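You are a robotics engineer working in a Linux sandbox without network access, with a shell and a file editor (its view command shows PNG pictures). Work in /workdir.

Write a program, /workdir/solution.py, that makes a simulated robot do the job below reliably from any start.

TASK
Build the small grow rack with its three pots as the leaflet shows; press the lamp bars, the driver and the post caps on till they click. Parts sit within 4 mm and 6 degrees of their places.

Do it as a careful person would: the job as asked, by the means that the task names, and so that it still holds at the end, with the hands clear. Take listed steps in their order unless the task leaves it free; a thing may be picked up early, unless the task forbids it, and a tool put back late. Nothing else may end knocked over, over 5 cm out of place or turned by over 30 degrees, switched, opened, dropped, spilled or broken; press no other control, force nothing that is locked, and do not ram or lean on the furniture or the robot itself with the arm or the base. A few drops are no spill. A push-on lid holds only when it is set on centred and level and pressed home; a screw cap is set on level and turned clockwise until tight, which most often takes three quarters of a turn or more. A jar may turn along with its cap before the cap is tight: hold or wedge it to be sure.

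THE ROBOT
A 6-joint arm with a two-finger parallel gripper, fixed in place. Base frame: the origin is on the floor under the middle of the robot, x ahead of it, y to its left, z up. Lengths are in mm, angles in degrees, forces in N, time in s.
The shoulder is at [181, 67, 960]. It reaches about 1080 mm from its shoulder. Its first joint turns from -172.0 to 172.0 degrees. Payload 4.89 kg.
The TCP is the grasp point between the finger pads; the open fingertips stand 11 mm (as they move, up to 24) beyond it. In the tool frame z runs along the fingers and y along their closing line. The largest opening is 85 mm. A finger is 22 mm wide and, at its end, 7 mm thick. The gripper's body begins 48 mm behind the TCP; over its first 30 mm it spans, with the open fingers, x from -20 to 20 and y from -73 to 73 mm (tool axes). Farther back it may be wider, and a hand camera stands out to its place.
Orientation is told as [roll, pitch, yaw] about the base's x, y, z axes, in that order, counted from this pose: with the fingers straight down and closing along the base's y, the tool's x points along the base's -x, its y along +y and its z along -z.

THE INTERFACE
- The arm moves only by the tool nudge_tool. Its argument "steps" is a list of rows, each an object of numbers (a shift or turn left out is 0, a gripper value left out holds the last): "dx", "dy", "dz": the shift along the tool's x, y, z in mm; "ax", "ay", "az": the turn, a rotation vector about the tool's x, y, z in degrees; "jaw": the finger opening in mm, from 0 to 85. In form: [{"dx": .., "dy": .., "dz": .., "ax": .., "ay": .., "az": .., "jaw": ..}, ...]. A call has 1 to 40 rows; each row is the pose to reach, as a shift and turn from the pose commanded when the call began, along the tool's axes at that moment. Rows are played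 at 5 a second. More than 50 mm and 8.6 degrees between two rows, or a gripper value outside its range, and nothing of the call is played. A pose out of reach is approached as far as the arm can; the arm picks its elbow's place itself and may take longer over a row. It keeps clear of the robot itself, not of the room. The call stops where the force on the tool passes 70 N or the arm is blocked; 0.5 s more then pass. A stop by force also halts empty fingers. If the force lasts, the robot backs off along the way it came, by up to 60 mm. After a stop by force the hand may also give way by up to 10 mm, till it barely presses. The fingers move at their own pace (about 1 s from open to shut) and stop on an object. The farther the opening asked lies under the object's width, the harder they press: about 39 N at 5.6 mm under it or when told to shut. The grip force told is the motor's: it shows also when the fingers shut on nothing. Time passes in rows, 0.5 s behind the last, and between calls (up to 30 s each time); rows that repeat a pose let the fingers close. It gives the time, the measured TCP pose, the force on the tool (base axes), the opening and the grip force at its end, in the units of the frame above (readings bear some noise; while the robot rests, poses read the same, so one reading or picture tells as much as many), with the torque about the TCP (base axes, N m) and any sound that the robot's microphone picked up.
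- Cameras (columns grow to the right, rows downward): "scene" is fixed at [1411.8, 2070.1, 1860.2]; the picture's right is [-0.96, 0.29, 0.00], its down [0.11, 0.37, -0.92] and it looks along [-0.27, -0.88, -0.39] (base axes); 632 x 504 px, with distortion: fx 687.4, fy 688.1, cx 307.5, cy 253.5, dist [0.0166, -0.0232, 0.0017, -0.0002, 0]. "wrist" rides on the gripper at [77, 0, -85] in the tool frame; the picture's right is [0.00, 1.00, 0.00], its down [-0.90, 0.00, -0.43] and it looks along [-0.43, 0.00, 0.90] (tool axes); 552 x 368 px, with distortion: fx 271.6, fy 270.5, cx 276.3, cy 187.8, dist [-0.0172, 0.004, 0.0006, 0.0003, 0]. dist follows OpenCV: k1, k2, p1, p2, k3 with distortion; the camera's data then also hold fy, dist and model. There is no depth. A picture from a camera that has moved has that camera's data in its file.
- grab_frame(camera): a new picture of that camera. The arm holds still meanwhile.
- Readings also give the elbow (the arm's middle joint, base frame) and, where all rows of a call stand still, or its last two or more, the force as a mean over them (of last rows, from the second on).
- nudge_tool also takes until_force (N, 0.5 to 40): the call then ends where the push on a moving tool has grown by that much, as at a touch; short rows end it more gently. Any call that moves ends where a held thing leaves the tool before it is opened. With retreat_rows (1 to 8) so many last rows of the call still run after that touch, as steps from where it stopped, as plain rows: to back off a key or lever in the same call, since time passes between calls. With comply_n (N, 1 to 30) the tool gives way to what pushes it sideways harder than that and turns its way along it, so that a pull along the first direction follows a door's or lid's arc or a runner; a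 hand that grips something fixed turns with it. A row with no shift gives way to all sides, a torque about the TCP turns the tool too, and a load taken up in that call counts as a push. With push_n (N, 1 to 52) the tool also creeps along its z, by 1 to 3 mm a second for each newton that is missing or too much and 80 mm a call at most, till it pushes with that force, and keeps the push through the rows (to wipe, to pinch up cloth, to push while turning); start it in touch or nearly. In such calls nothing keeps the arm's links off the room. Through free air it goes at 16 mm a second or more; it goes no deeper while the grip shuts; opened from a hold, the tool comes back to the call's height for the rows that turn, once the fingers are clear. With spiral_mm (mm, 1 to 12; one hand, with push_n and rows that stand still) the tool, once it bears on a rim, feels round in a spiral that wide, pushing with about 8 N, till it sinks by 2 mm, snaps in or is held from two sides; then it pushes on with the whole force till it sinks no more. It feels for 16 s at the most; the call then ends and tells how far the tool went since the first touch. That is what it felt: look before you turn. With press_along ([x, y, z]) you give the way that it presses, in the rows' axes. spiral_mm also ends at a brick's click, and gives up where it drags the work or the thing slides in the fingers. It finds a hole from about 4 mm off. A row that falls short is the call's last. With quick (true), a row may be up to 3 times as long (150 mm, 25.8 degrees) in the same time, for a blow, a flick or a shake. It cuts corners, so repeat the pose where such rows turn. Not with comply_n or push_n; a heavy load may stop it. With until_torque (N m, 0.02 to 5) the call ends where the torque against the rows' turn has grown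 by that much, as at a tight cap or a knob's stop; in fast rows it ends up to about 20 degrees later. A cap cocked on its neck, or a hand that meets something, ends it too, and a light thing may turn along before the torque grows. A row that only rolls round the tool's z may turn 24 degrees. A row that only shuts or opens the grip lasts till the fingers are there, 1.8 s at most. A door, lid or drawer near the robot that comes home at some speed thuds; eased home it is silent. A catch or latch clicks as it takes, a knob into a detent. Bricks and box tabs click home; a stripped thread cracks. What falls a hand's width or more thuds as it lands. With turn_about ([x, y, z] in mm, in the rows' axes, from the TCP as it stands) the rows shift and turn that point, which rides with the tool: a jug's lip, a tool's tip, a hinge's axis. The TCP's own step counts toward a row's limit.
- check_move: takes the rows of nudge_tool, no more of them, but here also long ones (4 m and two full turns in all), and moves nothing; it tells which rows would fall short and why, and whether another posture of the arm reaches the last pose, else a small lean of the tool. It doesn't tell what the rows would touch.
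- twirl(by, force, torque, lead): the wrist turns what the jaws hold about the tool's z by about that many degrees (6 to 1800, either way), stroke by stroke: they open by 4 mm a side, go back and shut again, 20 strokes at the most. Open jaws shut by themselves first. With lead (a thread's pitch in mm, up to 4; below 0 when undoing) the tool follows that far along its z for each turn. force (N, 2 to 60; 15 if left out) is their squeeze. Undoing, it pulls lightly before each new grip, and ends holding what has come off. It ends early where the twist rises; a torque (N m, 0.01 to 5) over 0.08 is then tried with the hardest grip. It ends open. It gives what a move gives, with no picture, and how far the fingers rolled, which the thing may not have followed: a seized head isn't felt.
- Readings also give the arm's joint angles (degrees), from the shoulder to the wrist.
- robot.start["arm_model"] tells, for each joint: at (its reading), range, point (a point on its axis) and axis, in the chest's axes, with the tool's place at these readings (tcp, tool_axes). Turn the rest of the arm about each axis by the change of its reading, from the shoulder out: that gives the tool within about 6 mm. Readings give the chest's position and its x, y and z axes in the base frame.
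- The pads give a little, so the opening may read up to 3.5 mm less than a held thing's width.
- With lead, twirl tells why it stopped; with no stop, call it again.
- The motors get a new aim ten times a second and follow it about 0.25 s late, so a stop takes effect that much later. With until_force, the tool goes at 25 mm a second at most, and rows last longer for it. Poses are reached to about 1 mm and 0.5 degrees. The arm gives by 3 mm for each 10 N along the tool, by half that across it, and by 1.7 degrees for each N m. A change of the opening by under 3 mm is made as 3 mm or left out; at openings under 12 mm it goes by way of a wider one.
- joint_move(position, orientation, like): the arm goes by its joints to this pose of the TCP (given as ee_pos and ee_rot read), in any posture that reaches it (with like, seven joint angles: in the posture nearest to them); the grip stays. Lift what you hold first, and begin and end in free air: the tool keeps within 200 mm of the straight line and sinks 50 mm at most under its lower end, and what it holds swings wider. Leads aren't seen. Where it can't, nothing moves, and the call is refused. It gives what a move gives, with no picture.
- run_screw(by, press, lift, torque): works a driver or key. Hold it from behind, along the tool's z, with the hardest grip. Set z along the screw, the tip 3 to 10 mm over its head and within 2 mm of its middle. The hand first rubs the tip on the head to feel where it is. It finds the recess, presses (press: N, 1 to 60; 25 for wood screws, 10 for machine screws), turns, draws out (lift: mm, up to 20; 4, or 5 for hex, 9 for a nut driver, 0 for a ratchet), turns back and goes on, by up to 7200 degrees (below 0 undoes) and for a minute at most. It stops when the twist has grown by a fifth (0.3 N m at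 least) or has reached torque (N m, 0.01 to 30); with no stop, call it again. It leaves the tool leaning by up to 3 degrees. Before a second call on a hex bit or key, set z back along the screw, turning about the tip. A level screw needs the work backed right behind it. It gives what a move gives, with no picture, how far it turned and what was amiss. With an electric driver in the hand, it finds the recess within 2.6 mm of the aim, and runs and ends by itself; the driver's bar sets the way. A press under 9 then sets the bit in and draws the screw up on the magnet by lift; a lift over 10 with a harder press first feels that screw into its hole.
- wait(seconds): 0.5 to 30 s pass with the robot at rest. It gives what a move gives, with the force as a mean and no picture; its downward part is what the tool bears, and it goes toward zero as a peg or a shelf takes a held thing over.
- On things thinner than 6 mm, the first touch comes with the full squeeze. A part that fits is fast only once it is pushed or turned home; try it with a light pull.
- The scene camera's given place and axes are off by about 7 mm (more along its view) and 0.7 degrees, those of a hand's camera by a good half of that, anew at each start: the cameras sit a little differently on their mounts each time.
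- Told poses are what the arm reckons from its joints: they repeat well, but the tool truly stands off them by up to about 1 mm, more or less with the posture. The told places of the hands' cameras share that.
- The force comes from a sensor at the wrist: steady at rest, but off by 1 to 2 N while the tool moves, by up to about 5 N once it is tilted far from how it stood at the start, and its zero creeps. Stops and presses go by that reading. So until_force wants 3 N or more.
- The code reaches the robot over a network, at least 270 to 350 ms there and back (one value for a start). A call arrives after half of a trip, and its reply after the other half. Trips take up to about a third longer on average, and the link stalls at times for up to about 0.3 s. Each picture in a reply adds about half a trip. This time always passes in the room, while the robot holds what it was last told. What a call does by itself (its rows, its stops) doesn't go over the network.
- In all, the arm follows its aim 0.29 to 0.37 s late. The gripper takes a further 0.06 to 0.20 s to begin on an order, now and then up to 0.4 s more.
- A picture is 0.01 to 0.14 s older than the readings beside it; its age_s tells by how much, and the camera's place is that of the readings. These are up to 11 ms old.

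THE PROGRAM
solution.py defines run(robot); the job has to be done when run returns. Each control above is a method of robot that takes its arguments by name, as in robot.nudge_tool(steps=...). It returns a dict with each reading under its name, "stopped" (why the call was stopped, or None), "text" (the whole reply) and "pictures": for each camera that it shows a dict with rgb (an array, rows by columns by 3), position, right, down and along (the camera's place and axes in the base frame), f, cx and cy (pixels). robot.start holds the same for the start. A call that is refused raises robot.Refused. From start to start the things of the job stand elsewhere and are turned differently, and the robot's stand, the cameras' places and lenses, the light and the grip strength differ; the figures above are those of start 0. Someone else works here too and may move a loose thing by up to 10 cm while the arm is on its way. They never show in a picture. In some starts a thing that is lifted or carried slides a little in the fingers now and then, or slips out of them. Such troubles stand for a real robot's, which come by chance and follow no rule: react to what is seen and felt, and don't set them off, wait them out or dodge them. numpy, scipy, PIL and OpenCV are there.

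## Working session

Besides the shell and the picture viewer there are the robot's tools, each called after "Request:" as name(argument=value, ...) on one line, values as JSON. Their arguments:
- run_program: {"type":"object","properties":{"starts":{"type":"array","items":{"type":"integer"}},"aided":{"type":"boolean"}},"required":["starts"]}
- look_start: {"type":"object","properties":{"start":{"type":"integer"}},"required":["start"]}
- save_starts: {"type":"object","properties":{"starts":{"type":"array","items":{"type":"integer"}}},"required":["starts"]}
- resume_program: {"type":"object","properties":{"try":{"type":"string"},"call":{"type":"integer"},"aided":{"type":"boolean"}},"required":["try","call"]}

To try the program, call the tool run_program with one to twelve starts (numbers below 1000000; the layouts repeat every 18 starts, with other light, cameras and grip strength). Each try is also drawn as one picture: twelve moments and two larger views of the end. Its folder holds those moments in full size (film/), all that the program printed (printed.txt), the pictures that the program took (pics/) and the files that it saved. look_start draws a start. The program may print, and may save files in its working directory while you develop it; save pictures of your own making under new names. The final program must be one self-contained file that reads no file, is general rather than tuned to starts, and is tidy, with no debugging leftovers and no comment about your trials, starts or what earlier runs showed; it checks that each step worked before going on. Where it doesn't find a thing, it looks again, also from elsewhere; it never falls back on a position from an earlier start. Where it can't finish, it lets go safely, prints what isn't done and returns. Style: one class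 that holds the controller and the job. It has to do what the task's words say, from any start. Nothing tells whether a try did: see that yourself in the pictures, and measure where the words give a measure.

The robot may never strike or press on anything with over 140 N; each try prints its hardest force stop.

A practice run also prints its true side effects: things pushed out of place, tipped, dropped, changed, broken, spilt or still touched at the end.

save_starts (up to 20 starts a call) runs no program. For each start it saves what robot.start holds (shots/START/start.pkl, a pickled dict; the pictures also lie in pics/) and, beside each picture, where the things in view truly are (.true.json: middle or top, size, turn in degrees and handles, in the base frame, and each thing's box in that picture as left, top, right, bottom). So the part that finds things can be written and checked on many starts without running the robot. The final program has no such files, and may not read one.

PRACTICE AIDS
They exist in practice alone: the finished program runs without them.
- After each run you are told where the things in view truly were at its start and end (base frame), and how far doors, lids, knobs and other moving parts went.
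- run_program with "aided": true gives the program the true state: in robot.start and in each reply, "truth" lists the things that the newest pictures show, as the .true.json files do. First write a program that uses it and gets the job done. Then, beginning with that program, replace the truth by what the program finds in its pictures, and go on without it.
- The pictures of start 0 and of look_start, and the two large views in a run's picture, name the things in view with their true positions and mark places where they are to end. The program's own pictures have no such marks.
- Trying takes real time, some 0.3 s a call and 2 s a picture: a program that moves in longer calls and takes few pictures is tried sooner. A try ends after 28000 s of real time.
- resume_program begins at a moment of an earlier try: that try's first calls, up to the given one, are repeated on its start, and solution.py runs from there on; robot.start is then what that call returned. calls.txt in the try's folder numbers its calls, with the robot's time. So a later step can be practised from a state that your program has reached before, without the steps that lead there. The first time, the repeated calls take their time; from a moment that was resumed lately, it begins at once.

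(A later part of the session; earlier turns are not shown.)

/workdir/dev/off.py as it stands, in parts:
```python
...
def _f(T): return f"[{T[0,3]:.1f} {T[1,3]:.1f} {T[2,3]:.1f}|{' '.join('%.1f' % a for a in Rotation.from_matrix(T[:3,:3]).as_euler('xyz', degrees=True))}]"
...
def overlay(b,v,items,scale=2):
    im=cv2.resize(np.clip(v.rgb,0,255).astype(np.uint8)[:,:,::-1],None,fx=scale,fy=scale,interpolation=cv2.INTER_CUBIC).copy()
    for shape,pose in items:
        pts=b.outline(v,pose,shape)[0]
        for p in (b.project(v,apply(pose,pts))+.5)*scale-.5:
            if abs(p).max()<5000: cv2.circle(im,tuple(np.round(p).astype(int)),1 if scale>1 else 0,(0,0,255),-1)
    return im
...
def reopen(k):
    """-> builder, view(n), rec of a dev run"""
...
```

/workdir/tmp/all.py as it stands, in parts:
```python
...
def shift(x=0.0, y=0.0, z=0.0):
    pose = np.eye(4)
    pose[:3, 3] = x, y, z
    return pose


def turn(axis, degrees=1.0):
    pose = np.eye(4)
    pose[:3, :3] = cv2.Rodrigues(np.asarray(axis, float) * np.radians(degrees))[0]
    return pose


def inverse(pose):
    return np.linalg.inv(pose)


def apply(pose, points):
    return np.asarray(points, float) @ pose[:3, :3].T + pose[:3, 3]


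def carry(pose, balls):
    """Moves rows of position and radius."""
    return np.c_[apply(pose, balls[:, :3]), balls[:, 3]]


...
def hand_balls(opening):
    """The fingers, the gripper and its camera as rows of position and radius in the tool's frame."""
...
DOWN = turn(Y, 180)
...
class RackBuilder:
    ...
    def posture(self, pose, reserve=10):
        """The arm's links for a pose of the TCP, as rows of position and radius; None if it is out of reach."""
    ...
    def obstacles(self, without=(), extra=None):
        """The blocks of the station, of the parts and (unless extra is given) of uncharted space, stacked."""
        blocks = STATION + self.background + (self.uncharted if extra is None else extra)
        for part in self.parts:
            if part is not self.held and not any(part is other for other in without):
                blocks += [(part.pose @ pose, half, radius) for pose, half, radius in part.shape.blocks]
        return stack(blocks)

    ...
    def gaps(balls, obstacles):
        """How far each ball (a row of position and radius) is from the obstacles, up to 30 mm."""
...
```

```bash
cd /workdir; cat > tmp/pots.py <<'E'
import numpy as np,re,ast
D={106:([615,-305],[667,-253],[614,-305],[562,-356],[615.25,-304.5]),107:([652,-340],[704,-288],[652,-340],[600,-392],[650.5,-339.5]),
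108:([793,-339],[845,-287],[794,-338],[742,-392],[792,-339.5]),109:([685,-235],[737,-183],[685,-235],[633,-286],[685.75,-233.5]),
110:([615,-376],[667,-324],[614,-375],[562,-427],[615.5,-375]),111:([687,-234],[739,-182],[687,-234],[636,-286],[686,-233.5]),
112:([756,-375],[807,-323],[754,-375],[704,-427],[756.5,-375.5]),113:([686,-234],[737,-182],[684,-234],[633,-285],[685.75,-233.75]),
114:([580,-338],[631,-285],[579,-337],[528,-390],[580,-339.5]),115:([687,-375],[738,-323],[686,-376],[635,-427],[686,-374.75]),
116:([686,-305],[737,-253],[685,-305],[634,-356],[685.75,-304.5]),117:([792,-339],[844,-287],[792,-340],[740,-391],[792.25,-339.5])}
R=np.array([[-1,-1],[1,-1]])/2**.5
E=[];F=[]
for s,(t,k,h,r,c) in D.items():
    L=open(f'/workdir/runs/051_start{s}/log.txt').read()
    ch={m[0]:[list(map(float,x.split())) for x in re.findall(r'\[([^|]*)\|',m[1])] for m in re.findall(r'CHECK (tray|\w+ pot) (.*)',L)}
    tr=R@(np.array(t)-c); ps=[R@(np.array(p)-c)-[x,0] for p,x in ((k,-74),(h,0),(r,74))]
    E+=ps; F+=[p-tr for p in ps]
    print(s,'tray true',tr.round(1),'seen',ch['tray'][1][:2],'| pots true',*[p.round(1) for p in ps],'seen',*[(np.array(ch[n+' pot'][1][:2])-[x,0]).round(1) for n,x in (('kale',-74),('shiso',0),('radish',74))])
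for a in (E,F): a=np.array(a); print(a.mean(0).round(2),a.std(0).round(2),np.linalg.norm(a,axis=1).max().round(2))
E
python3 tmp/pots.py
```

```text
106 tray true [0.5 0.2] seen [0.1, -0.5] | pots true [1.  0.2] [ 1.2 -0.5] [ 0.1 -1.2] seen [ 0.5 -0.3] [1.2 0.2] [ 0.2 -0.2]
107 tray true [-0.7  1.4] seen [-0.9, 0.8] | pots true [-0.2  1.4] [-0.7  1.4] [-1.2  1.4] seen [-0.9  0.9] [-1.6  1.3] [-1.3  1.4]
108 tray true [-1.1  0.4] seen [-0.9, 0.2] | pots true [-0.6  0.4] [-2.5  0.4] [-1.5  1.8] seen [-0.6  0.1] [-2.7  0.3] [-1.9  1.7]
109 tray true [1.6 0.5] seen [0.6, -0.0] | pots true [2.1 0.5] [1.6 0.5] [ 0.4 -0.2] seen [1.4 1. ] [1.  0.7] [ 0.8 -0. ]
110 tray true [1.1 0.4] seen [-0.1, -0.5] | pots true [1.5 0.4] [ 1.1 -1.1] [ 0.6 -1.1] seen [0.2 0.4] [ 0.  -0.6] [ 0.3 -0.4]
111 tray true [-0.4  1.1] seen [-0.7, 1.0] | pots true [0.1 1.1] [-0.4  1.1] [-1.5  1.8] seen [-0.7  0.5] [-1.1  1. ] [-1.5  2. ]
112 tray true [ 0.  -0.7] seen [-0.4, -1.1] | pots true [ 1.2 -1.4] [ 1.4 -2.1] [-0.5 -0.7] seen [ 0.1 -1. ] [ 0.6 -1.7] [ 0.  -0.8]
113 tray true [0.  0.4] seen [-0.7, -0.7] | pots true [ 1.2 -0.4] [ 1.4 -1.1] [-0.5 -1.1] seen [-0.6 -0.4] [-0.4 -0.5] [-0.1 -1.2]
114 tray true [-1.1 -1.1] seen [-1.0, -1.2] | pots true [-0.6 -2.5] [-1.1 -2.5] [-1.5 -1.1] seen [-0.6 -1.6] [-1.3 -1.6] [-1.6 -1.2]
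115 tray true [-0.5  0.9] seen [-0.7, 0.1] | pots true [0.6 0.2] [0.9 0.9] [-1.   0.9] seen [-0.8 -0.2] [-0.5  0.3] [-0.6  0.3]
116 tray true [0.2 0.5] seen [0.0, -0.6] | pots true [ 1.3 -0.2] [ 0.9 -0.2] [-1.  -0.2] seen [ 0.4 -0.7] [0.4 0.5] [-0.1  0.3]
117 tray true [-0.2 -0.5] seen [0.0, -0.8] | pots true [ 0.3 -0.5] [0.5 0.2] [-0.6 -0.5] seen [ 0.5 -0.4] [ 0.2 -0.2] [-0.6 -0.1]
[ 0.11 -0.11] [1.1  1.11] 2.69
[ 0.16 -0.39] [0.78 0.7 ] 2.0
```

```bash
cd /workdir; for s in 112; do grep -n -B12 -A3 TROUBLE runs/051_start$s/log.txt | cut -c1-200; grep -n "^parts" runs/051_start$s/log.txt | grep -o "collar \[[^|]*" | tr '\n' ' '; done; echo; for s in 106 116 117; do grep -B4 "TROUBLE stopped" runs/051_start$s/log.txt | cut -c1-170 | grep -v pic | tail -3; done; for s in 107; do grep -B1 TROUBLE runs/051_start$s/log.txt | cut -c1-200;  grep -n "^parts" runs/051_start$s/log.txt | grep -o "collar \[[^|]*" | tr '\n' ' '; done
```

```text
394-  #280 t697.8 n22  [217.3 -87.7 49.5|-0.0 25.5 49.9] w 85.1 g 0.1 F [ 1.1 -0.1  0.2]
395-  #281 pic
396-candidates [195.5 -113.2 -0.4|-0.3 0.0 -0.0] 0.91 [195.2 -113.6 -0.9|12.1 -0.9 149.7] 0.53 [194.6 -113.4 9.4|179.5 -8.4 0.4] 0.42
397-ORIENT [195.5 -113.2 -0.1|-0.0 0.0 -0.4] 0.9 0.0 0.9
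398-INSPECT collar [195.5 -113.2 -0.1|-0.0 0.0 -0.4]
399-PLAN 1.92 [-3.3 0.0 30.7|180.0 8.0 180.0] [195.5 -113.2 -0.1|0.0 0.0 89.6] [-134.6 62.5 142.1|-0.1 -0.1 89.7] 38 38
400-  #282 t701.5 n2  [217.3 -87.7 49.6|-0.0 25.5 50.0] w 38.1 g 0.1 F [1.3 0.1 0.3]
401-  #283 t706.1 n17  [196.1 -120.3 55.4|-0.1 -7.8 89.3] w 38.1 g 0.1 F [0.5 0.6 0.1]
402-  #284 pic
403-HOVER collar [195.5 -113.2 -0.1|0.0 0.0 89.6] [195.6 -113.6 -0.2|-0.0 0.0 89.5] 0.99
404-  #285 t709.3 n7 {'until_force': 6} [195.7 -116.7 34.8|0.0 -7.8 89.3] w 38.1 g 0.3 F [0.5 0.4 0.6] stopped in row 7: FORCE; 
405-  #286 t711.1 n3 {'until_force': 6} [195.7 -116.7 34.8|0.0 -7.8 89.3] w 38.1 g 0.1 F [0.5 0.1 0.7] stopped in row 3: FORCE; 
406:TROUBLE the fingers met something on their way to the collar
407-  #287 t712.8 n2  [195.7 -116.7 34.9|-0.1 -7.8 89.3] w 44.2 g 0.0 F [ 0.4  0.4 -0.1]
408-  #288 t714.6 n4  [195.9 -120.6 59.1|-0.1 -7.8 89.3] w 44.2 g 0.0 F [ 1.   1.  -0.7]
409-  #289 t717.0 n6  [195.7 -121.1 167.1|-0.1 -7.8 89.3] w 44.2 g 0.0 F [ 0.7  0.6 -0.4]
collar [207.6 0.3 0.0 collar [207.6 -180.6 0.9 collar [207.7 -60.2 0.1 collar [195.9 -113.2 0.1 collar [135.6 61.9 142.3 collar [135.1 -61.7 142.6 collar [207.5 -180.8 0.9 collar [195.6 -113.8 0.9 
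  #405 t989.3 n2  [0.2 -130.1 33.8|0.1 -0.2 -179.9] w 19.9 g 32.5 F [-0.3  0.7  0.1]
  #406 t991.2 n4  [0.2 -130.3 53.9|0.1 -0.2 -179.9] w 0.0 g 20.7 F [-0.2  0.5 -0.8] stopped in row 4: the held thing left the tool; the commanded pose is now the measured
TROUBLE stopped in row 4: the held thing left the tool
GRIP post [ 0.01 -0.01  0.56] [ 0. -0. -0.] [0.73 0.69 0.6  0.62 0.62 0.56 0.56 0.5  0.6  0.57 0.65 0.66]
  #238 t555.8 n5  [-155.6 -79.9 219.4|0.3 0.1 89.9] w 0.0 g 22.2 F [-0.2  0.5  0.2] stopped in row 4: the held thing left the tool; the commanded pose is now the measured
TROUBLE stopped in row 4: the held thing left the tool
  #359 t852.1 n2  [-0.6 -129.5 33.9|-0.2 0.0 -179.9] w 20.1 g 38.3 F [0.6 0.8 1.3]
  #360 t853.6 n4  [-0.4 -129.9 54.1|-0.2 0.0 -179.9] w 0.0 g 20.6 F [-0.1  1.1  0.9] stopped in row 4: the held thing left the tool; the commanded pose is now the measure
TROUBLE stopped in row 4: the held thing left the tool
candidates [210.0 -2.2 1.5|4.6 -0.3 -150.2] 0.0
TROUBLE the collar isn't where it was seen
collar [209.4 -0.3 0.8 collar [209.0 -179.6 0.1 collar [361.0 -147.0 0.1 collar [209.2 -119.5 0.5 collar [208.9 -179.8 0.5 collar [360.8 -147.4 0.6 collar [196.7 -87.4 0.5 collar [209.0 -119.9 0.5 
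```

```bash
cd /workdir; export OMP_NUM_THREADS=1 OPENBLAS_NUM_THREADS=1; cat > tmp/c112.py <<'E'
exec(open('/workdir/dev/off.py').read())
b,view,R=reopen('051_start112')
v=view(284)
near=[p for p in b.parts if np.linalg.norm(p.pose[:2,3]-[195,-113])<110]
print([(p.name,_f(p.pose)) for p in near])
pose=shift(195.7,-116.7,34.8)@turn(Z,89.3)@turn(Y,-7.8)@DOWN
me=[p for p in near if p.name=='collar' and abs(p.pose[1,3]+113)<3]
g=b.gaps(carry(pose,hand_balls(38)),b.obstacles(me,[])); print(g.min(),hand_balls(38)[g.argmin()], 'arm',b.gaps(b.posture(pose,0),b.obstacles(me,[])).round(0))
arm=b.posture(pose,0); print(apply(inverse(b.world),arm[:,:3]).round())
cv2.imwrite('tmp/a.png',np.hstack([overlay(b,view(n),[(p.shape,p.pose) for p in near if p.name!='post'],1) for n in (279,284)]))
E
python3 tmp/c112.py; sed -n '410,440p' runs/051_start112/log.txt | grep "PLAN\|until" | cut -c1-170; grep -n "PLAN" runs/051_start112/log.txt | awk -F: '$1>406' | head -1
```

```text
[('collar', '[207.6 -180.6 0.9|-0.0 0.2 0.8]'), ('cap', '[154.6 -185.8 0.0|0.0 0.0 -0.2]'), ('cap', '[141.7 -145.5 0.2|2.7 -0.9 1.2]'), ('post', '[136.1 -62.5 5.0|-0.4 0.3 89.9]'), ('collar', '[135.1 -61.7 142.6|-0.4 0.3 89.9]'), ('collar', '[195.5 -113.2 -0.1|-0.0 0.0 -0.4]')]
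10.99896419585522 [11.         19.         22.51649067  0.        ] arm [30. 30. 30. 30. 30. 30. 30. 30. 30. 30. 30.]
[[ 512. -407. 1022.]
 [ 484. -367. 1015.]
 [ 455. -326. 1009.]
 [ 400. -365. 1009.]
 [ 345. -404. 1009.]
 [ 321. -369. 1059.]
 [ 297. -335. 1109.]
 [ 273. -301. 1159.]
 [ 248. -266. 1209.]
 [ 224. -232. 1259.]
 [ 200. -198. 1309.]]
PLAN 2.09 [-3.3 0.0 30.7|180.0 8.0 180.0] [195.4 -113.3 -0.1|0.0 0.0 59.9] [-134.6 62.5 142.1|-0.1 -0.1 89.7] 38 38
439:PLAN 2.09 [-3.3 0.0 30.7|180.0 8.0 180.0] [195.4 -113.3 -0.1|0.0 0.0 59.9] [-134.6 62.5 142.1|-0.1 -0.1 89.7] 38 38
```

View /workdir/tmp/a.png

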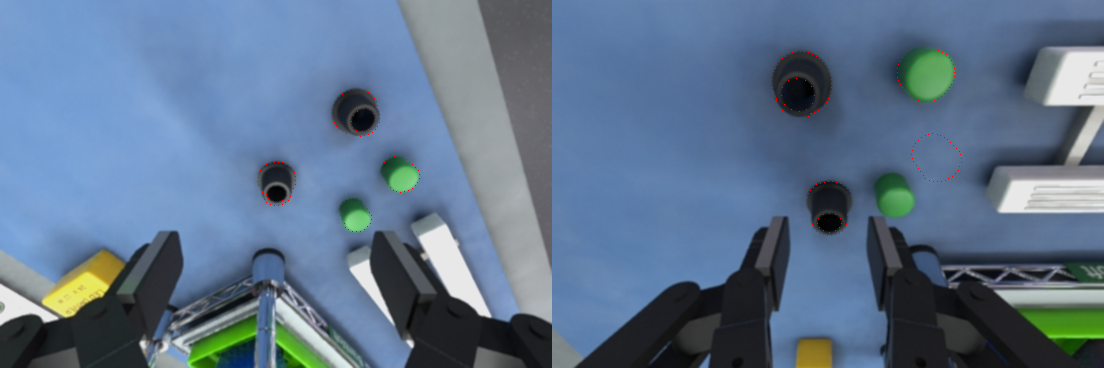

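Request:
run_program(starts=[118,119,120,121,122,123,124,125,126,127,128,129])

```text
start 118: the program ran to its end; ended at 2004 s after 775 calls; force stops 0; side effects: none; picture: runs/052_start118/film.png
truly, at the start (base frame, mm): drip tray middle [447.0, -611.0, 758.0], turned 0.0 degrees; kale pot middle [587.0, -537.0, 780.0], turned -138.0 degrees; shiso pot middle [460.0, -410.0, 780.0], turned -135.0 degrees; radish pot middle [524.0, -452.0, 780.0], turned -150.0 degrees; chrome post middle [817.0, -60.0, 835.0], turned -135.0 degrees; tapered collar middle [457.0, -304.0, 758.0], turned -144.0 degrees; chrome post middle [863.0, -106.0, 835.0], turned -135.0 degrees; tapered collar middle [525.0, -366.0, 758.0], turned -135.0 degrees; chrome post middle [909.0, -152.0, 835.0], turned -135.0 degrees; tapered collar middle [361.0, -429.0, 758.0], turned 158.0 degrees; chrome post middle [955.0, -198.0, 835.0], turned -135.0 degrees; tapered collar middle [587.0, -412.0, 758.0], turned -47.0 degrees; lamp frame middle [1029.0, -1.0, 760.0], turned -153.0 degrees; lamp bar middle [665.0, -212.0, 763.0], turned -135.0 degrees; lamp bar middle [725.0, -71.0, 760.0], turned 52.0 degrees; clip-on driver middle [665.0, -515.0, 762.0], turned -41.0 degrees
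truly, at the end (base frame, mm): drip tray middle [757.0, -304.0, 782.0], turned 45.0 degrees; kale pot middle [809.0, -252.0, 808.0], turned -135.0 degrees; shiso pot middle [757.0, -303.0, 808.0], turned 136.0 degrees; radish pot middle [705.0, -356.0, 808.0], turned 135.0 degrees; chrome post middle [809.0, -165.0, 841.0], turned -135.0 degrees; chrome post middle [618.0, -356.0, 841.0], turned -135.0 degrees; tapered collar middle [618.0, -356.0, 901.0], turned -135.0 degrees; chrome post middle [896.0, -253.0, 841.0], turned -135.0 degrees; tapered collar middle [809.0, -165.0, 901.0], turned 162.0 degrees; chrome post middle [705.0, -444.0, 841.0], turned -135.0 degrees; lamp frame middle [758.0, -305.0, 906.0], turned -135.0 degrees; lamp bar middle [783.0, -331.0, 920.0], turned -135.0 degrees; lamp bar middle [733.0, -280.0, 920.0], turned -135.0 degrees; clip-on driver middle [666.0, -516.0, 762.0], turned -41.0 degrees; post cap middle [559.0, -325.0, 756.0], turned -135.0 degrees; post cap middle [830.0, -130.0, 756.0], turned -1.0 degrees
Trying again: the collar has been moved.
Trying again: stopped in row 6: the held thing left the tool.
Trying again: the bar hasn't clicked.
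Trying again: the bar hasn't clicked.
Trying again: the bar hasn't clicked.
Trying again: the bar hasn't clicked.
Trying again: the bar hasn't clicked.
Stopped: the bar hasn't clicked. Not done: bar 2, driver, cap 1, cap 2, cap 3, cap 4.

start 119: the program ran to its end; ended at 1298 s after 549 calls; force stops 0; side effects: none; picture: runs/052_start119/film.png
truly, at the start (base frame, mm): drip tray middle [448.0, -653.0, 756.0], turned 111.0 degrees; kale pot middle [622.0, -573.0, 780.0], turned -138.0 degrees; shiso pot middle [495.0, -446.0, 780.0], turned -135.0 degrees; radish pot middle [546.0, -506.0, 780.0], turned -89.0 degrees; chrome post middle [852.0, -96.0, 835.0], turned -135.0 degrees; tapered collar middle [489.0, -349.0, 758.0], turned -77.0 degrees; chrome post middle [898.0, -142.0, 835.0], turned -135.0 degrees; tapered collar middle [582.0, -369.0, 758.0], turned 27.0 degrees; chrome post middle [944.0, -188.0, 835.0], turned -135.0 degrees; tapered collar middle [602.0, -444.0, 758.0], turned -135.0 degrees; chrome post middle [990.0, -234.0, 835.0], turned -135.0 degrees; tapered collar middle [645.0, -487.0, 758.0], turned -135.0 degrees; lamp frame middle [1059.0, -4.0, 760.0], turned -118.0 degrees; lamp bar middle [700.0, -248.0, 763.0], turned -135.0 degrees; lamp bar middle [634.0, -157.0, 748.0], turned 44.0 degrees; clip-on driver middle [693.0, -538.0, 762.0], turned -45.0 degrees
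truly, at the end (base frame, mm): drip tray middle [791.0, -341.0, 782.0], turned -135.0 degrees; kale pot middle [843.0, -289.0, 808.0], turned -135.0 degrees; shiso pot middle [790.0, -342.0, 808.0], turned -45.0 degrees; radish pot middle [739.0, -392.0, 808.0], turned 45.0 degrees; chrome post middle [844.0, -200.0, 841.0], turned -135.0 degrees; tapered collar middle [844.0, -200.0, 901.0], turned -79.0 degrees; chrome post middle [653.0, -391.0, 841.0], turned -135.0 degrees; chrome post middle [931.0, -288.0, 841.0], turned -135.0 degrees; tapered collar middle [653.0, -391.0, 901.0], turned -120.0 degrees; chrome post middle [740.0, -479.0, 841.0], turned -165.0 degrees; lamp frame middle [792.0, -339.0, 906.0], turned -135.0 degrees; lamp bar middle [817.0, -365.0, 920.0], turned -135.0 degrees; lamp bar middle [766.0, -314.0, 920.0], turned 45.0 degrees; clip-on driver middle [792.0, -339.0, 926.0], turned -135.0 degrees; post cap middle [653.0, -392.0, 926.0], turned 79.0 degrees; post cap middle [931.0, -288.0, 926.0], turned -152.0 degrees
The rack is built.

start 120: the program ran to its end; ended at 1342 s after 528 calls; force stops 0; side effects: none; picture: runs/052_start120/film.png
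truly, at the start (base frame, mm): drip tray middle [382.0, -403.0, 758.0], turned -45.0 degrees; kale pot middle [535.0, -421.0, 780.0], turned 88.0 degrees; shiso pot middle [358.0, -222.0, 780.0], turned -46.0 degrees; radish pot middle [453.0, -332.0, 780.0], turned -132.0 degrees; chrome post middle [746.0, 81.0, 835.0], turned -135.0 degrees; tapered collar middle [390.0, -168.0, 758.0], turned 124.0 degrees; chrome post middle [792.0, 35.0, 835.0], turned -135.0 degrees; tapered collar middle [454.0, -225.0, 758.0], turned -135.0 degrees; chrome post middle [838.0, -11.0, 835.0], turned -135.0 degrees; tapered collar middle [496.0, -267.0, 758.0], turned -135.0 degrees; chrome post middle [884.0, -57.0, 835.0], turned -135.0 degrees; tapered collar middle [539.0, -322.0, 758.0], turned -64.0 degrees; lamp frame middle [906.0, 187.0, 760.0], turned 157.0 degrees; lamp bar middle [594.0, -71.0, 763.0], turned -135.0 degrees; lamp bar middle [555.0, -32.0, 763.0], turned -135.0 degrees; clip-on driver middle [587.0, -361.0, 762.0], turned -45.0 degrees
truly, at the end (base frame, mm): drip tray middle [686.0, -163.0, 782.0], turned 45.0 degrees; kale pot middle [738.0, -111.0, 808.0], turned 45.0 degrees; shiso pot middle [686.0, -163.0, 808.0], turned 44.0 degrees; radish pot middle [634.0, -214.0, 808.0], turned -45.0 degrees; chrome post middle [738.0, -23.0, 841.0], turned -135.0 degrees; tapered collar middle [738.0, -23.0, 901.0], turned 122.0 degrees; chrome post middle [546.0, -214.0, 841.0], turned -135.0 degrees; chrome post middle [825.0, -111.0, 841.0], turned -135.0 degrees; tapered collar middle [547.0, -215.0, 901.0], turned -119.0 degrees; chrome post middle [634.0, -302.0, 841.0], turned -135.0 degrees; lamp frame middle [686.0, -163.0, 906.0],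 turned -135.0 degrees; lamp bar middle [712.0, -188.0, 920.0], turned 45.0 degrees; lamp bar middle [660.0, -137.0, 920.0], turned -135.0 degrees; clip-on driver middle [686.0, -163.0, 926.0], turned -135.0 degrees; post cap middle [634.0, -302.0, 926.0], turned 148.0 degrees; post cap middle [825.0, -111.0, 926.0], turned 71.0 degrees
Trying again: the collar isn't where it was seen.
The rack is built.

start 121: the program ran to its end; ended at 1353 s after 532 calls; force stops 0; side effects: none; picture: runs/052_start121/film.png
truly, at the start (base frame, mm): drip tray middle [346.0, -580.0, 758.0], turned -45.0 degrees; kale pot middle [481.0, -573.0, 780.0], turned -138.0 degrees; shiso pot middle [353.0, -446.0, 780.0], turned -135.0 degrees; radish pot middle [417.0, -509.0, 780.0], turned -132.0 degrees; chrome post middle [711.0, -96.0, 835.0], turned -135.0 degrees; tapered collar middle [365.0, -342.0, 758.0], turned -124.0 degrees; chrome post middle [757.0, -142.0, 835.0], turned -135.0 degrees; tapered collar middle [464.0, -370.0, 758.0], turned -35.0 degrees; chrome post middle [803.0, -188.0, 835.0], turned -135.0 degrees; tapered collar middle [461.0, -444.0, 758.0], turned -135.0 degrees; chrome post middle [848.0, -234.0, 835.0], turned -135.0 degrees; tapered collar middle [503.0, -487.0, 758.0], turned -135.0 degrees; lamp frame middle [909.0, -52.0, 760.0], turned 148.0 degrees; lamp bar middle [559.0, -248.0, 763.0], turned -135.0 degrees; lamp bar middle [520.0, -209.0, 763.0], turned -135.0 degrees; clip-on driver middle [551.0, -538.0, 762.0], turned -45.0 degrees
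truly, at the end (base frame, mm): drip tray middle [651.0, -339.0, 782.0], turned 45.0 degrees; kale pot middle [702.0, -287.0, 808.0], turned -134.0 degrees; shiso pot middle [651.0, -339.0, 808.0], turned 136.0 degrees; radish pot middle [599.0, -391.0, 808.0], turned 136.0 degrees; chrome post middle [702.0, -200.0, 841.0], turned -136.0 degrees; tapered collar middle [703.0, -200.0, 901.0], turned -124.0 degrees; chrome post middle [511.0, -391.0, 841.0], turned -136.0 degrees; tapered collar middle [511.0, -391.0, 901.0], turned -48.0 degrees; chrome post middle [790.0, -288.0, 841.0], turned -136.0 degrees; chrome post middle [599.0, -479.0, 841.0], turned -135.0 degrees; lamp frame middle [651.0, -339.0, 906.0], turned -135.0 degrees; lamp bar middle [676.0, -365.0, 920.0], turned 45.0 degrees; lamp bar middle [625.0, -314.0, 920.0], turned 45.0 degrees; clip-on driver middle [651.0, -339.0, 926.0], turned -135.0 degrees; post cap middle [511.0, -392.0, 926.0], turned 147.0 degrees; post cap middle [703.0, -200.0, 926.0], turned 53.0 degrees
Trying again: stopped in row 10: the held thing left the tool.
The rack is built.

start 122: the program ran to its end; ended at 1993 s after 778 calls; force stops 0; side effects: none; picture: runs/052_start122/film.png
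truly, at the start (base frame, mm): drip tray middle [372.0, -638.0, 757.0], turned -114.0 degrees; kale pot middle [516.0, -537.0, 780.0], turned -138.0 degrees; shiso pot middle [378.0, -436.0, 780.0], turned 112.0 degrees; radish pot middle [472.0, -474.0, 780.0], turned -26.0 degrees; chrome post middle [746.0, -60.0, 835.0], turned -135.0 degrees; tapered collar middle [299.0, -384.0, 758.0], turned -15.0 degrees; chrome post middle [792.0, -106.0, 835.0], turned -135.0 degrees; tapered collar middle [454.0, -366.0, 758.0], turned -135.0 degrees; chrome post middle [838.0, -152.0, 835.0], turned -135.0 degrees; tapered collar middle [495.0, -396.0, 758.0], turned 58.0 degrees; chrome post middle [884.0, -198.0, 835.0], turned -135.0 degrees; lamp frame middle [928.0, 62.0, 760.0], turned 51.0 degrees; lamp bar middle [594.0, -212.0, 763.0], turned -135.0 degrees; lamp bar middle [572.0, -182.0, 763.0], turned -135.0 degrees; clip-on driver middle [587.0, -502.0, 762.0], turned -45.0 degrees; post cap middle [707.0, -106.0, 756.0], turned -135.0 degrees
truly, at the end (base frame, mm): drip tray middle [688.0, -304.0, 782.0], turned 45.0 degrees; kale pot middle [739.0, -252.0, 808.0], turned -135.0 degrees; shiso pot middle [687.0, -303.0, 808.0], turned -135.0 degrees; radish pot middle [635.0, -355.0, 808.0], turned 45.0 degrees; chrome post middle [738.0, -165.0, 841.0], turned -135.0 degrees; tapered collar middle [738.0, -165.0, 901.0], turned -15.0 degrees; chrome post middle [547.0, -356.0, 841.0], turned -135.0 degrees; chrome post middle [826.0, -253.0, 841.0], turned -135.0 degrees; tapered collar middle [547.0, -356.0, 901.0], turned 28.0 degrees; chrome post middle [635.0, -444.0, 841.0], turned -143.0 degrees; lamp frame middle [687.0, -305.0, 906.0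], turned -135.0 degrees; lamp bar middle [712.0, -331.0, 920.0], turned -135.0 degrees; lamp bar middle [662.0, -280.0, 920.0], turned 45.0 degrees; clip-on driver middle [587.0, -502.0, 762.0], turned -45.0 degrees; post cap middle [707.0, -106.0, 756.0], turned -135.0 degrees; post cap middle [454.0, -311.0, 758.0], turned -80.0 degrees
Trying again: stopped in row 8: the held thing left the tool.
Trying again: the bar hasn't clicked.
Trying again: the bar hasn't clicked.
Trying again: the bar hasn't clicked.
Trying again: the bar hasn't clicked.
Trying again: the bar hasn't clicked.
Stopped: the bar hasn't clicked. Not done: bar 2, driver, cap 1, cap 2, cap 3, cap 4.

start 123: the program ran to its end; ended at 1361 s after 559 calls; force stops 0; side effects: none; picture: runs/052_start123/film.png
truly, at the start (base frame, mm): drip tray middle [330.0, -660.0, 757.0], turned -98.0 degrees; kale pot middle [481.0, -573.0, 780.0], turned -138.0 degrees; shiso pot middle [313.0, -383.0, 780.0], turned 61.0 degrees; radish pot middle [417.0, -509.0, 780.0], turned -132.0 degrees; chrome post middle [711.0, -96.0, 835.0], turned -135.0 degrees; tapered collar middle [363.0, -299.0, 756.0], turned -34.0 degrees; chrome post middle [757.0, -142.0, 835.0], turned -135.0 degrees; tapered collar middle [414.0, -359.0, 758.0], turned 79.0 degrees; chrome post middle [803.0, -188.0, 835.0], turned -135.0 degrees; tapered collar middle [370.0, -434.0, 758.0], turned -9.0 degrees; chrome post middle [848.0, -234.0, 835.0], turned -135.0 degrees; tapered collar middle [327.0, -468.0, 758.0], turned 178.0 degrees; lamp frame middle [882.0, -22.0, 760.0], turned 162.0 degrees; lamp bar middle [546.0, -252.0, 763.0], turned 51.0 degrees; lamp bar middle [520.0, -209.0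, 763.0], turned -135.0 degrees; clip-on driver middle [483.0, -459.0, 762.0], turned -76.0 degrees
truly, at the end (base frame, mm): drip tray middle [652.0, -340.0, 782.0], turned 45.0 degrees; kale pot middle [703.0, -288.0, 808.0], turned -135.0 degrees; shiso pot middle [651.0, -340.0, 808.0], turned 134.0 degrees; radish pot middle [599.0, -391.0, 808.0], turned -45.0 degrees; chrome post middle [702.0, -200.0, 841.0], turned -135.0 degrees; chrome post middle [511.0, -391.0, 841.0], turned -135.0 degrees; chrome post middle [790.0, -288.0, 841.0], turned -135.0 degrees; tapered collar middle [511.0, -391.0, 901.0], turned -6.0 degrees; chrome post middle [599.0, -479.0, 841.0], turned -135.0 degrees; tapered collar middle [702.0, -200.0, 901.0], turned -179.0 degrees; lamp frame middle [650.0, -339.0, 906.0], turned 45.0 degrees; lamp bar middle [676.0, -365.0, 920.0], turned 45.0 degrees; lamp bar middle [625.0, -314.0, 920.0], turned 45.0 degrees; clip-on driver middle [650.0, -339.0, 926.0], turned -135.0 degrees; post cap middle [599.0, -479.0, 926.0], turned 94.0 degrees; post cap middle [790.0, -288.0, 926.0], turned 39.0 degrees
Trying again: stopped in row 4: the held thing left the tool.
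The rack is built.

start 124: the program ran to its end; ended at 1261 s after 531 calls; force stops 0; side effects: none; picture: runs/052_start124/film.png
truly, at the start (base frame, mm): drip tray middle [307.0, -642.0, 757.0], turned -162.0 degrees; kale pot middle [480.0, -542.0, 780.0], turned -136.0 degrees; shiso pot middle [318.0, -410.0, 780.0], turned -135.0 degrees; radish pot middle [382.0, -474.0, 780.0], turned -132.0 degrees; chrome post middle [675.0, -60.0, 835.0], turned -135.0 degrees; tapered collar middle [222.0, -402.0, 758.0], turned -111.0 degrees; chrome post middle [721.0, -106.0, 835.0], turned -135.0 degrees; tapered collar middle [364.0, -330.0, 758.0], turned -3.0 degrees; chrome post middle [767.0, -152.0, 835.0], turned -135.0 degrees; tapered collar middle [426.0, -409.0, 758.0], turned -135.0 degrees; chrome post middle [813.0, -198.0, 835.0], turned -135.0 degrees; tapered collar middle [468.0, -451.0, 758.0], turned -135.0 degrees; lamp frame middle [916.0, -37.0, 760.0], turned -42.0 degrees; lamp bar middle [523.0, -212.0, 763.0], turned -135.0 degrees; lamp bar middle [484.0, -173.0, 763.0], turned -135.0 degrees; clip-on driver middle [537.0, -499.0, 762.0], turned 132.0 degrees
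truly, at the end (base frame, mm): drip tray middle [615.0, -305.0, 782.0], turned -135.0 degrees; kale pot middle [667.0, -253.0, 808.0], turned -136.0 degrees; shiso pot middle [614.0, -304.0, 808.0], turned -46.0 degrees; radish pot middle [562.0, -355.0, 808.0], turned -45.0 degrees; chrome post middle [667.0, -165.0, 841.0], turned -135.0 degrees; tapered collar middle [666.0, -165.0, 901.0], turned -111.0 degrees; chrome post middle [476.0, -356.0, 841.0], turned -136.0 degrees; chrome post middle [754.0, -253.0, 841.0], turned -135.0 degrees; tapered collar middle [476.0, -356.0, 901.0], turned -121.0 degrees; chrome post middle [564.0, -443.0, 841.0], turned -135.0 degrees; lamp frame middle [615.0, -304.0, 906.0], turned 45.0 degrees; lamp bar middle [641.0, -329.0, 920.0], turned 45.0 degrees; lamp bar middle [589.0, -279.0, 920.0], turned -135.0 degrees; clip-on driver middle [615.0, -304.0, 926.0], turned 45.0 degrees; post cap middle [564.0, -443.0, 926.0], turned -109.0 degrees; post cap middle [754.0, -253.0, 926.0], turned 89.0 degrees
The rack is built.

start 125: the program ran to its end; ended at 1241 s after 523 calls; force stops 0; side effects: none; picture: runs/052_start125/film.png
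truly, at the start (base frame, mm): drip tray middle [344.0, -646.0, 758.0], turned 141.0 degrees; kale pot middle [470.0, -599.0, 780.0], turned 22.0 degrees; shiso pot middle [334.0, -407.0, 780.0], turned -140.0 degrees; radish pot middle [417.0, -509.0, 780.0], turned -132.0 degrees; chrome post middle [711.0, -96.0, 835.0], turned -135.0 degrees; tapered collar middle [376.0, -359.0, 758.0], turned -135.0 degrees; chrome post middle [757.0, -142.0, 835.0], turned -135.0 degrees; tapered collar middle [419.0, -402.0, 758.0], turned -135.0 degrees; chrome post middle [803.0, -188.0, 835.0], turned -135.0 degrees; chrome post middle [848.0, -234.0, 835.0], turned -135.0 degrees; tapered collar middle [503.0, -487.0, 758.0], turned -135.0 degrees; lamp frame middle [859.0, -60.0, 760.0], turned -45.0 degrees; lamp bar middle [559.0, -248.0, 763.0], turned -135.0 degrees; lamp bar middle [448.0, -202.0, 748.0], turned -136.0 degrees; clip-on driver middle [568.0, -561.0, 762.0], turned 19.0 degrees; post cap middle [452.0, -361.0, 756.0], turned -135.0 degrees
truly, at the end (base frame, mm): drip tray middle [651.0, -340.0, 782.0], turned -135.0 degrees; kale pot middle [703.0, -287.0, 808.0], turned 45.0 degrees; shiso pot middle [651.0, -339.0, 808.0], turned -45.0 degrees; radish pot middle [599.0, -391.0, 808.0], turned -45.0 degrees; chrome post middle [702.0, -201.0, 841.0], turned -135.0 degrees; chrome post middle [511.0, -392.0, 841.0], turned -135.0 degrees; tapered collar middle [511.0, -391.0, 901.0], turned -138.0 degrees; chrome post middle [790.0, -288.0, 841.0], turned -136.0 degrees; tapered collar middle [702.0, -200.0, 901.0], turned 81.0 degrees; chrome post middle [599.0, -479.0, 841.0], turned -135.0 degrees; lamp frame middle [650.0, -339.0,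 906.0], turned 45.0 degrees; lamp bar middle [676.0, -365.0, 920.0], turned 45.0 degrees; lamp bar middle [625.0, -314.0, 920.0], turned 45.0 degrees; clip-on driver middle [650.0, -339.0, 926.0], turned 45.0 degrees; post cap middle [511.0, -392.0, 926.0], turned -138.0 degrees; post cap middle [703.0, -201.0, 926.0], turned 93.0 degrees
Trying again: the cap isn't where it was seen.
The rack is built.

start 126: the program ran to its end; ended at 1271 s after 545 calls; force stops 0; side effects: none; picture: runs/052_start126/film.png
truly, at the start (base frame, mm): drip tray middle [437.0, -655.0, 756.0], turned -125.0 degrees; kale pot middle [622.0, -573.0, 780.0], turned -138.0 degrees; shiso pot middle [495.0, -445.0, 780.0], turned -135.0 degrees; radish pot middle [453.0, -393.0, 780.0], turned -44.0 degrees; chrome post middle [852.0, -95.0, 835.0], turned -135.0 degrees; tapered collar middle [479.0, -337.0, 758.0], turned 85.0 degrees; chrome post middle [898.0, -141.0, 835.0], turned -135.0 degrees; tapered collar middle [560.0, -402.0, 758.0], turned -135.0 degrees; chrome post middle [944.0, -187.0, 835.0], turned -135.0 degrees; tapered collar middle [616.0, -442.0, 758.0], turned 63.0 degrees; chrome post middle [990.0, -233.0, 835.0], turned -135.0 degrees; tapered collar middle [518.0, -508.0, 758.0], turned -110.0 degrees; lamp frame middle [1059.0, -30.0, 760.0], turned 71.0 degrees; lamp bar middle [700.0, -247.0, 763.0], turned -135.0 degrees; lamp bar middle [671.0, -127.0, 754.0], turned 53.0 degrees; clip-on driver middle [693.0, -537.0, 762.0], turned -45.0 degrees
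truly, at the end (base frame, mm): drip tray middle [793.0, -339.0, 782.0], turned 45.0 degrees; kale pot middle [845.0, -286.0, 808.0], turned -135.0 degrees; shiso pot middle [794.0, -337.0, 808.0], turned 135.0 degrees; radish pot middle [741.0, -390.0, 808.0], turned -135.0 degrees; chrome post middle [844.0, -200.0, 841.0], turned -135.0 degrees; chrome post middle [653.0, -391.0, 841.0], turned -135.0 degrees; tapered collar middle [653.0, -391.0, 901.0], turned -136.0 degrees; chrome post middle [931.0, -288.0, 841.0], turned -135.0 degrees; chrome post middle [740.0, -479.0, 841.0], turned -167.0 degrees; tapered collar middle [844.0, -200.0, 901.0], turned -109.0 degrees; lamp frame middle [792.0, -339.0, 906.0], turned 45.0 degrees; lamp bar middle [817.0, -365.0, 920.0], turned 45.0 degrees; lamp bar middle [766.0, -314.0, 920.0], turned 45.0 degrees; clip-on driver middle [792.0, -339.0, 926.0], turned -135.0 degrees; post cap middle [740.0, -479.0, 926.0], turned -106.0 degrees; post cap middle [931.0, -288.0, 926.0], turned 17.0 degrees
The rack is built.

start 127: the program ran to its end; ended at 1242 s after 517 calls; force stops 0; side effects: none; picture: runs/052_start127/film.png
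truly, at the start (base frame, mm): drip tray middle [376.0, -545.0, 758.0], turned 93.0 degrees; kale pot middle [516.0, -467.0, 780.0], turned -138.0 degrees; shiso pot middle [378.0, -320.0, 780.0], turned -12.0 degrees; radish pot middle [439.0, -385.0, 780.0], turned 98.0 degrees; chrome post middle [746.0, 10.0, 835.0], turned -135.0 degrees; tapered collar middle [312.0, -388.0, 758.0], turned 126.0 degrees; chrome post middle [792.0, -36.0, 835.0], turned -135.0 degrees; tapered collar middle [290.0, -344.0, 758.0], turned -47.0 degrees; chrome post middle [838.0, -81.0, 835.0], turned -135.0 degrees; tapered collar middle [496.0, -338.0, 758.0], turned -135.0 degrees; chrome post middle [884.0, -127.0, 835.0], turned -135.0 degrees; tapered collar middle [539.0, -381.0, 758.0], turned -135.0 degrees; lamp frame middle [943.0, 128.0, 760.0], turned 171.0 degrees; lamp bar middle [578.0, -144.0, 763.0], turned 42.0 degrees; lamp bar middle [581.0, 10.0, 748.0], turned 49.0 degrees; clip-on driver middle [608.0, -430.0, 762.0], turned -70.0 degrees
truly, at the end (base frame, mm): drip tray middle [686.0, -234.0, 782.0], turned -135.0 degrees; kale pot middle [738.0, -182.0, 808.0], turned -135.0 degrees; shiso pot middle [685.0, -234.0, 808.0], turned -135.0 degrees; radish pot middle [634.0, -286.0, 808.0], turned 45.0 degrees; chrome post middle [738.0, -94.0, 841.0], turned -135.0 degrees; chrome post middle [547.0, -285.0, 841.0], turned -135.0 degrees; tapered collar middle [738.0, -94.0, 902.0], turned -50.0 degrees; chrome post middle [825.0, -182.0, 841.0], turned -135.0 degrees; tapered collar middle [547.0, -285.0, 901.0], turned -120.0 degrees; chrome post middle [634.0, -373.0, 841.0], turned -136.0 degrees; lamp frame middle [686.0, -233.0, 906.0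], turned -135.0 degrees; lamp bar middle [711.0, -259.0, 920.0], turned -135.0 degrees; lamp bar middle [660.0, -208.0, 920.0], turned 45.0 degrees; clip-on driver middle [686.0, -233.0, 926.0], turned -135.0 degrees; post cap middle [634.0, -373.0, 926.0], turned -143.0 degrees; post cap middle [825.0, -182.0, 926.0], turned 113.0 degrees
Trying again: the radish pot isn't where it was seen.
The rack is built.

start 128: the program ran to its end; ended at 1395 s after 565 calls; force stops 0; side effects: none; picture: runs/052_start128/film.png
truly, at the start (base frame, mm): drip tray middle [276.0, -690.0, 756.0], turned -31.0 degrees; kale pot middle [443.0, -634.0, 780.0], turned 136.0 degrees; shiso pot middle [327.0, -499.0, 780.0], turned 55.0 degrees; radish pot middle [382.0, -544.0, 780.0], turned -132.0 degrees; chrome post middle [675.0, -131.0, 835.0], turned -135.0 degrees; chrome post middle [721.0, -177.0, 835.0], turned -135.0 degrees; tapered collar middle [396.0, -380.0, 758.0], turned 136.0 degrees; chrome post middle [767.0, -223.0, 835.0], turned -135.0 degrees; tapered collar middle [219.0, -499.0, 758.0], turned -63.0 degrees; chrome post middle [813.0, -269.0, 835.0], turned -135.0 degrees; tapered collar middle [468.0, -522.0, 758.0], turned -135.0 degrees; lamp frame middle [890.0, -44.0, 760.0], turned 172.0 degrees; lamp bar middle [523.0, -283.0, 763.0], turned -135.0 degrees; lamp bar middle [458.0, -170.0, 750.0], turned 50.0 degrees; clip-on driver middle [516.0, -573.0, 762.0], turned -45.0 degrees; post cap middle [310.0, -368.0, 756.0], turned -99.0 degrees
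truly, at the end (base frame, mm): drip tray middle [615.0, -376.0, 782.0], turned 45.0 degrees; kale pot middle [667.0, -324.0, 808.0], turned 135.0 degrees; shiso pot middle [615.0, -377.0, 808.0], turned 135.0 degrees; radish pot middle [563.0, -428.0, 808.0], turned -45.0 degrees; chrome post middle [667.0, -236.0, 841.0], turned -135.0 degrees; chrome post middle [476.0, -427.0, 841.0], turned -141.0 degrees; tapered collar middle [476.0, -427.0, 901.0], turned 137.0 degrees; chrome post middle [755.0, -323.0, 841.0], turned -136.0 degrees; tapered collar middle [667.0, -236.0, 901.0], turned -60.0 degrees; chrome post middle [563.0, -514.0, 841.0], turned -135.0 degrees; lamp frame middle [615.0, -375.0, 906.0], turned 45.0 degrees; lamp bar middle [640.0, -400.0, 920.0], turned 45.0 degrees; lamp bar middle [590.0, -349.0, 920.0], turned 45.0 degrees; clip-on driver middle [615.0, -375.0, 926.0], turned -135.0 degrees; post cap middle [476.0, -427.0, 926.0], turned -95.0 degrees; post cap middle [754.0, -323.0, 926.0], turned -51.0 degrees
Trying again: stopped in row 7: the held thing left the tool.
The rack is built.

start 129: the program ran to its end; ended at 1276 s after 521 calls; force stops 0; side effects: none; picture: runs/052_start129/film.png
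truly, at the start (base frame, mm): drip tray middle [363.0, -557.0, 756.0], turned -36.0 degrees; kale pot middle [528.0, -507.0, 780.0], turned 86.0 degrees; shiso pot middle [309.0, -366.0, 780.0], turned 159.0 degrees; radish pot middle [452.0, -385.0, 780.0], turned -137.0 degrees; chrome post middle [746.0, 11.0, 835.0], turned -135.0 degrees; tapered collar middle [412.0, -253.0, 758.0], turned -135.0 degrees; chrome post middle [792.0, -35.0, 835.0], turned -135.0 degrees; tapered collar middle [445.0, -223.0, 758.0], turned 59.0 degrees; chrome post middle [838.0, -81.0, 835.0], turned -135.0 degrees; tapered collar middle [496.0, -338.0, 758.0], turned -135.0 degrees; chrome post middle [884.0, -127.0, 835.0], turned -135.0 degrees; tapered collar middle [385.0, -347.0, 758.0], turned 24.0 degrees; lamp frame middle [940.0, 119.0, 760.0], turned 13.0 degrees; lamp bar middle [594.0, -141.0, 763.0], turned -135.0 degrees; lamp bar middle [555.0, -103.0, 763.0], turned -135.0 degrees; clip-on driver middle [573.0, -421.0, 762.0], turned 30.0 degrees
truly, at the end (base frame, mm): drip tray middle [686.0, -233.0, 782.0], turned 45.0 degrees; kale pot middle [738.0, -181.0, 808.0], turned 45.0 degrees; shiso pot middle [685.0, -234.0, 808.0], turned -135.0 degrees; radish pot middle [634.0, -285.0, 808.0], turned -45.0 degrees; chrome post middle [738.0, -94.0, 841.0], turned -135.0 degrees; chrome post middle [547.0, -285.0, 841.0], turned -135.0 degrees; tapered collar middle [547.0, -285.0, 901.0], turned 28.0 degrees; chrome post middle [825.0, -182.0, 841.0], turned -135.0 degrees; chrome post middle [634.0, -373.0, 841.0], turned -135.0 degrees; tapered collar middle [738.0, -94.0, 901.0], turned 27.0 degrees; lamp frame middle [686.0, -233.0, 906.0],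 turned 45.0 degrees; lamp bar middle [711.0, -259.0, 920.0], turned -135.0 degrees; lamp bar middle [660.0, -208.0, 920.0], turned -135.0 degrees; clip-on driver middle [686.0, -233.0, 926.0], turned 45.0 degrees; post cap middle [634.0, -373.0, 926.0], turned 75.0 degrees; post cap middle [825.0, -181.0, 926.0], turned -165.0 degrees
Trying again: the collar isn't where it was seen.
The rack is built.
```

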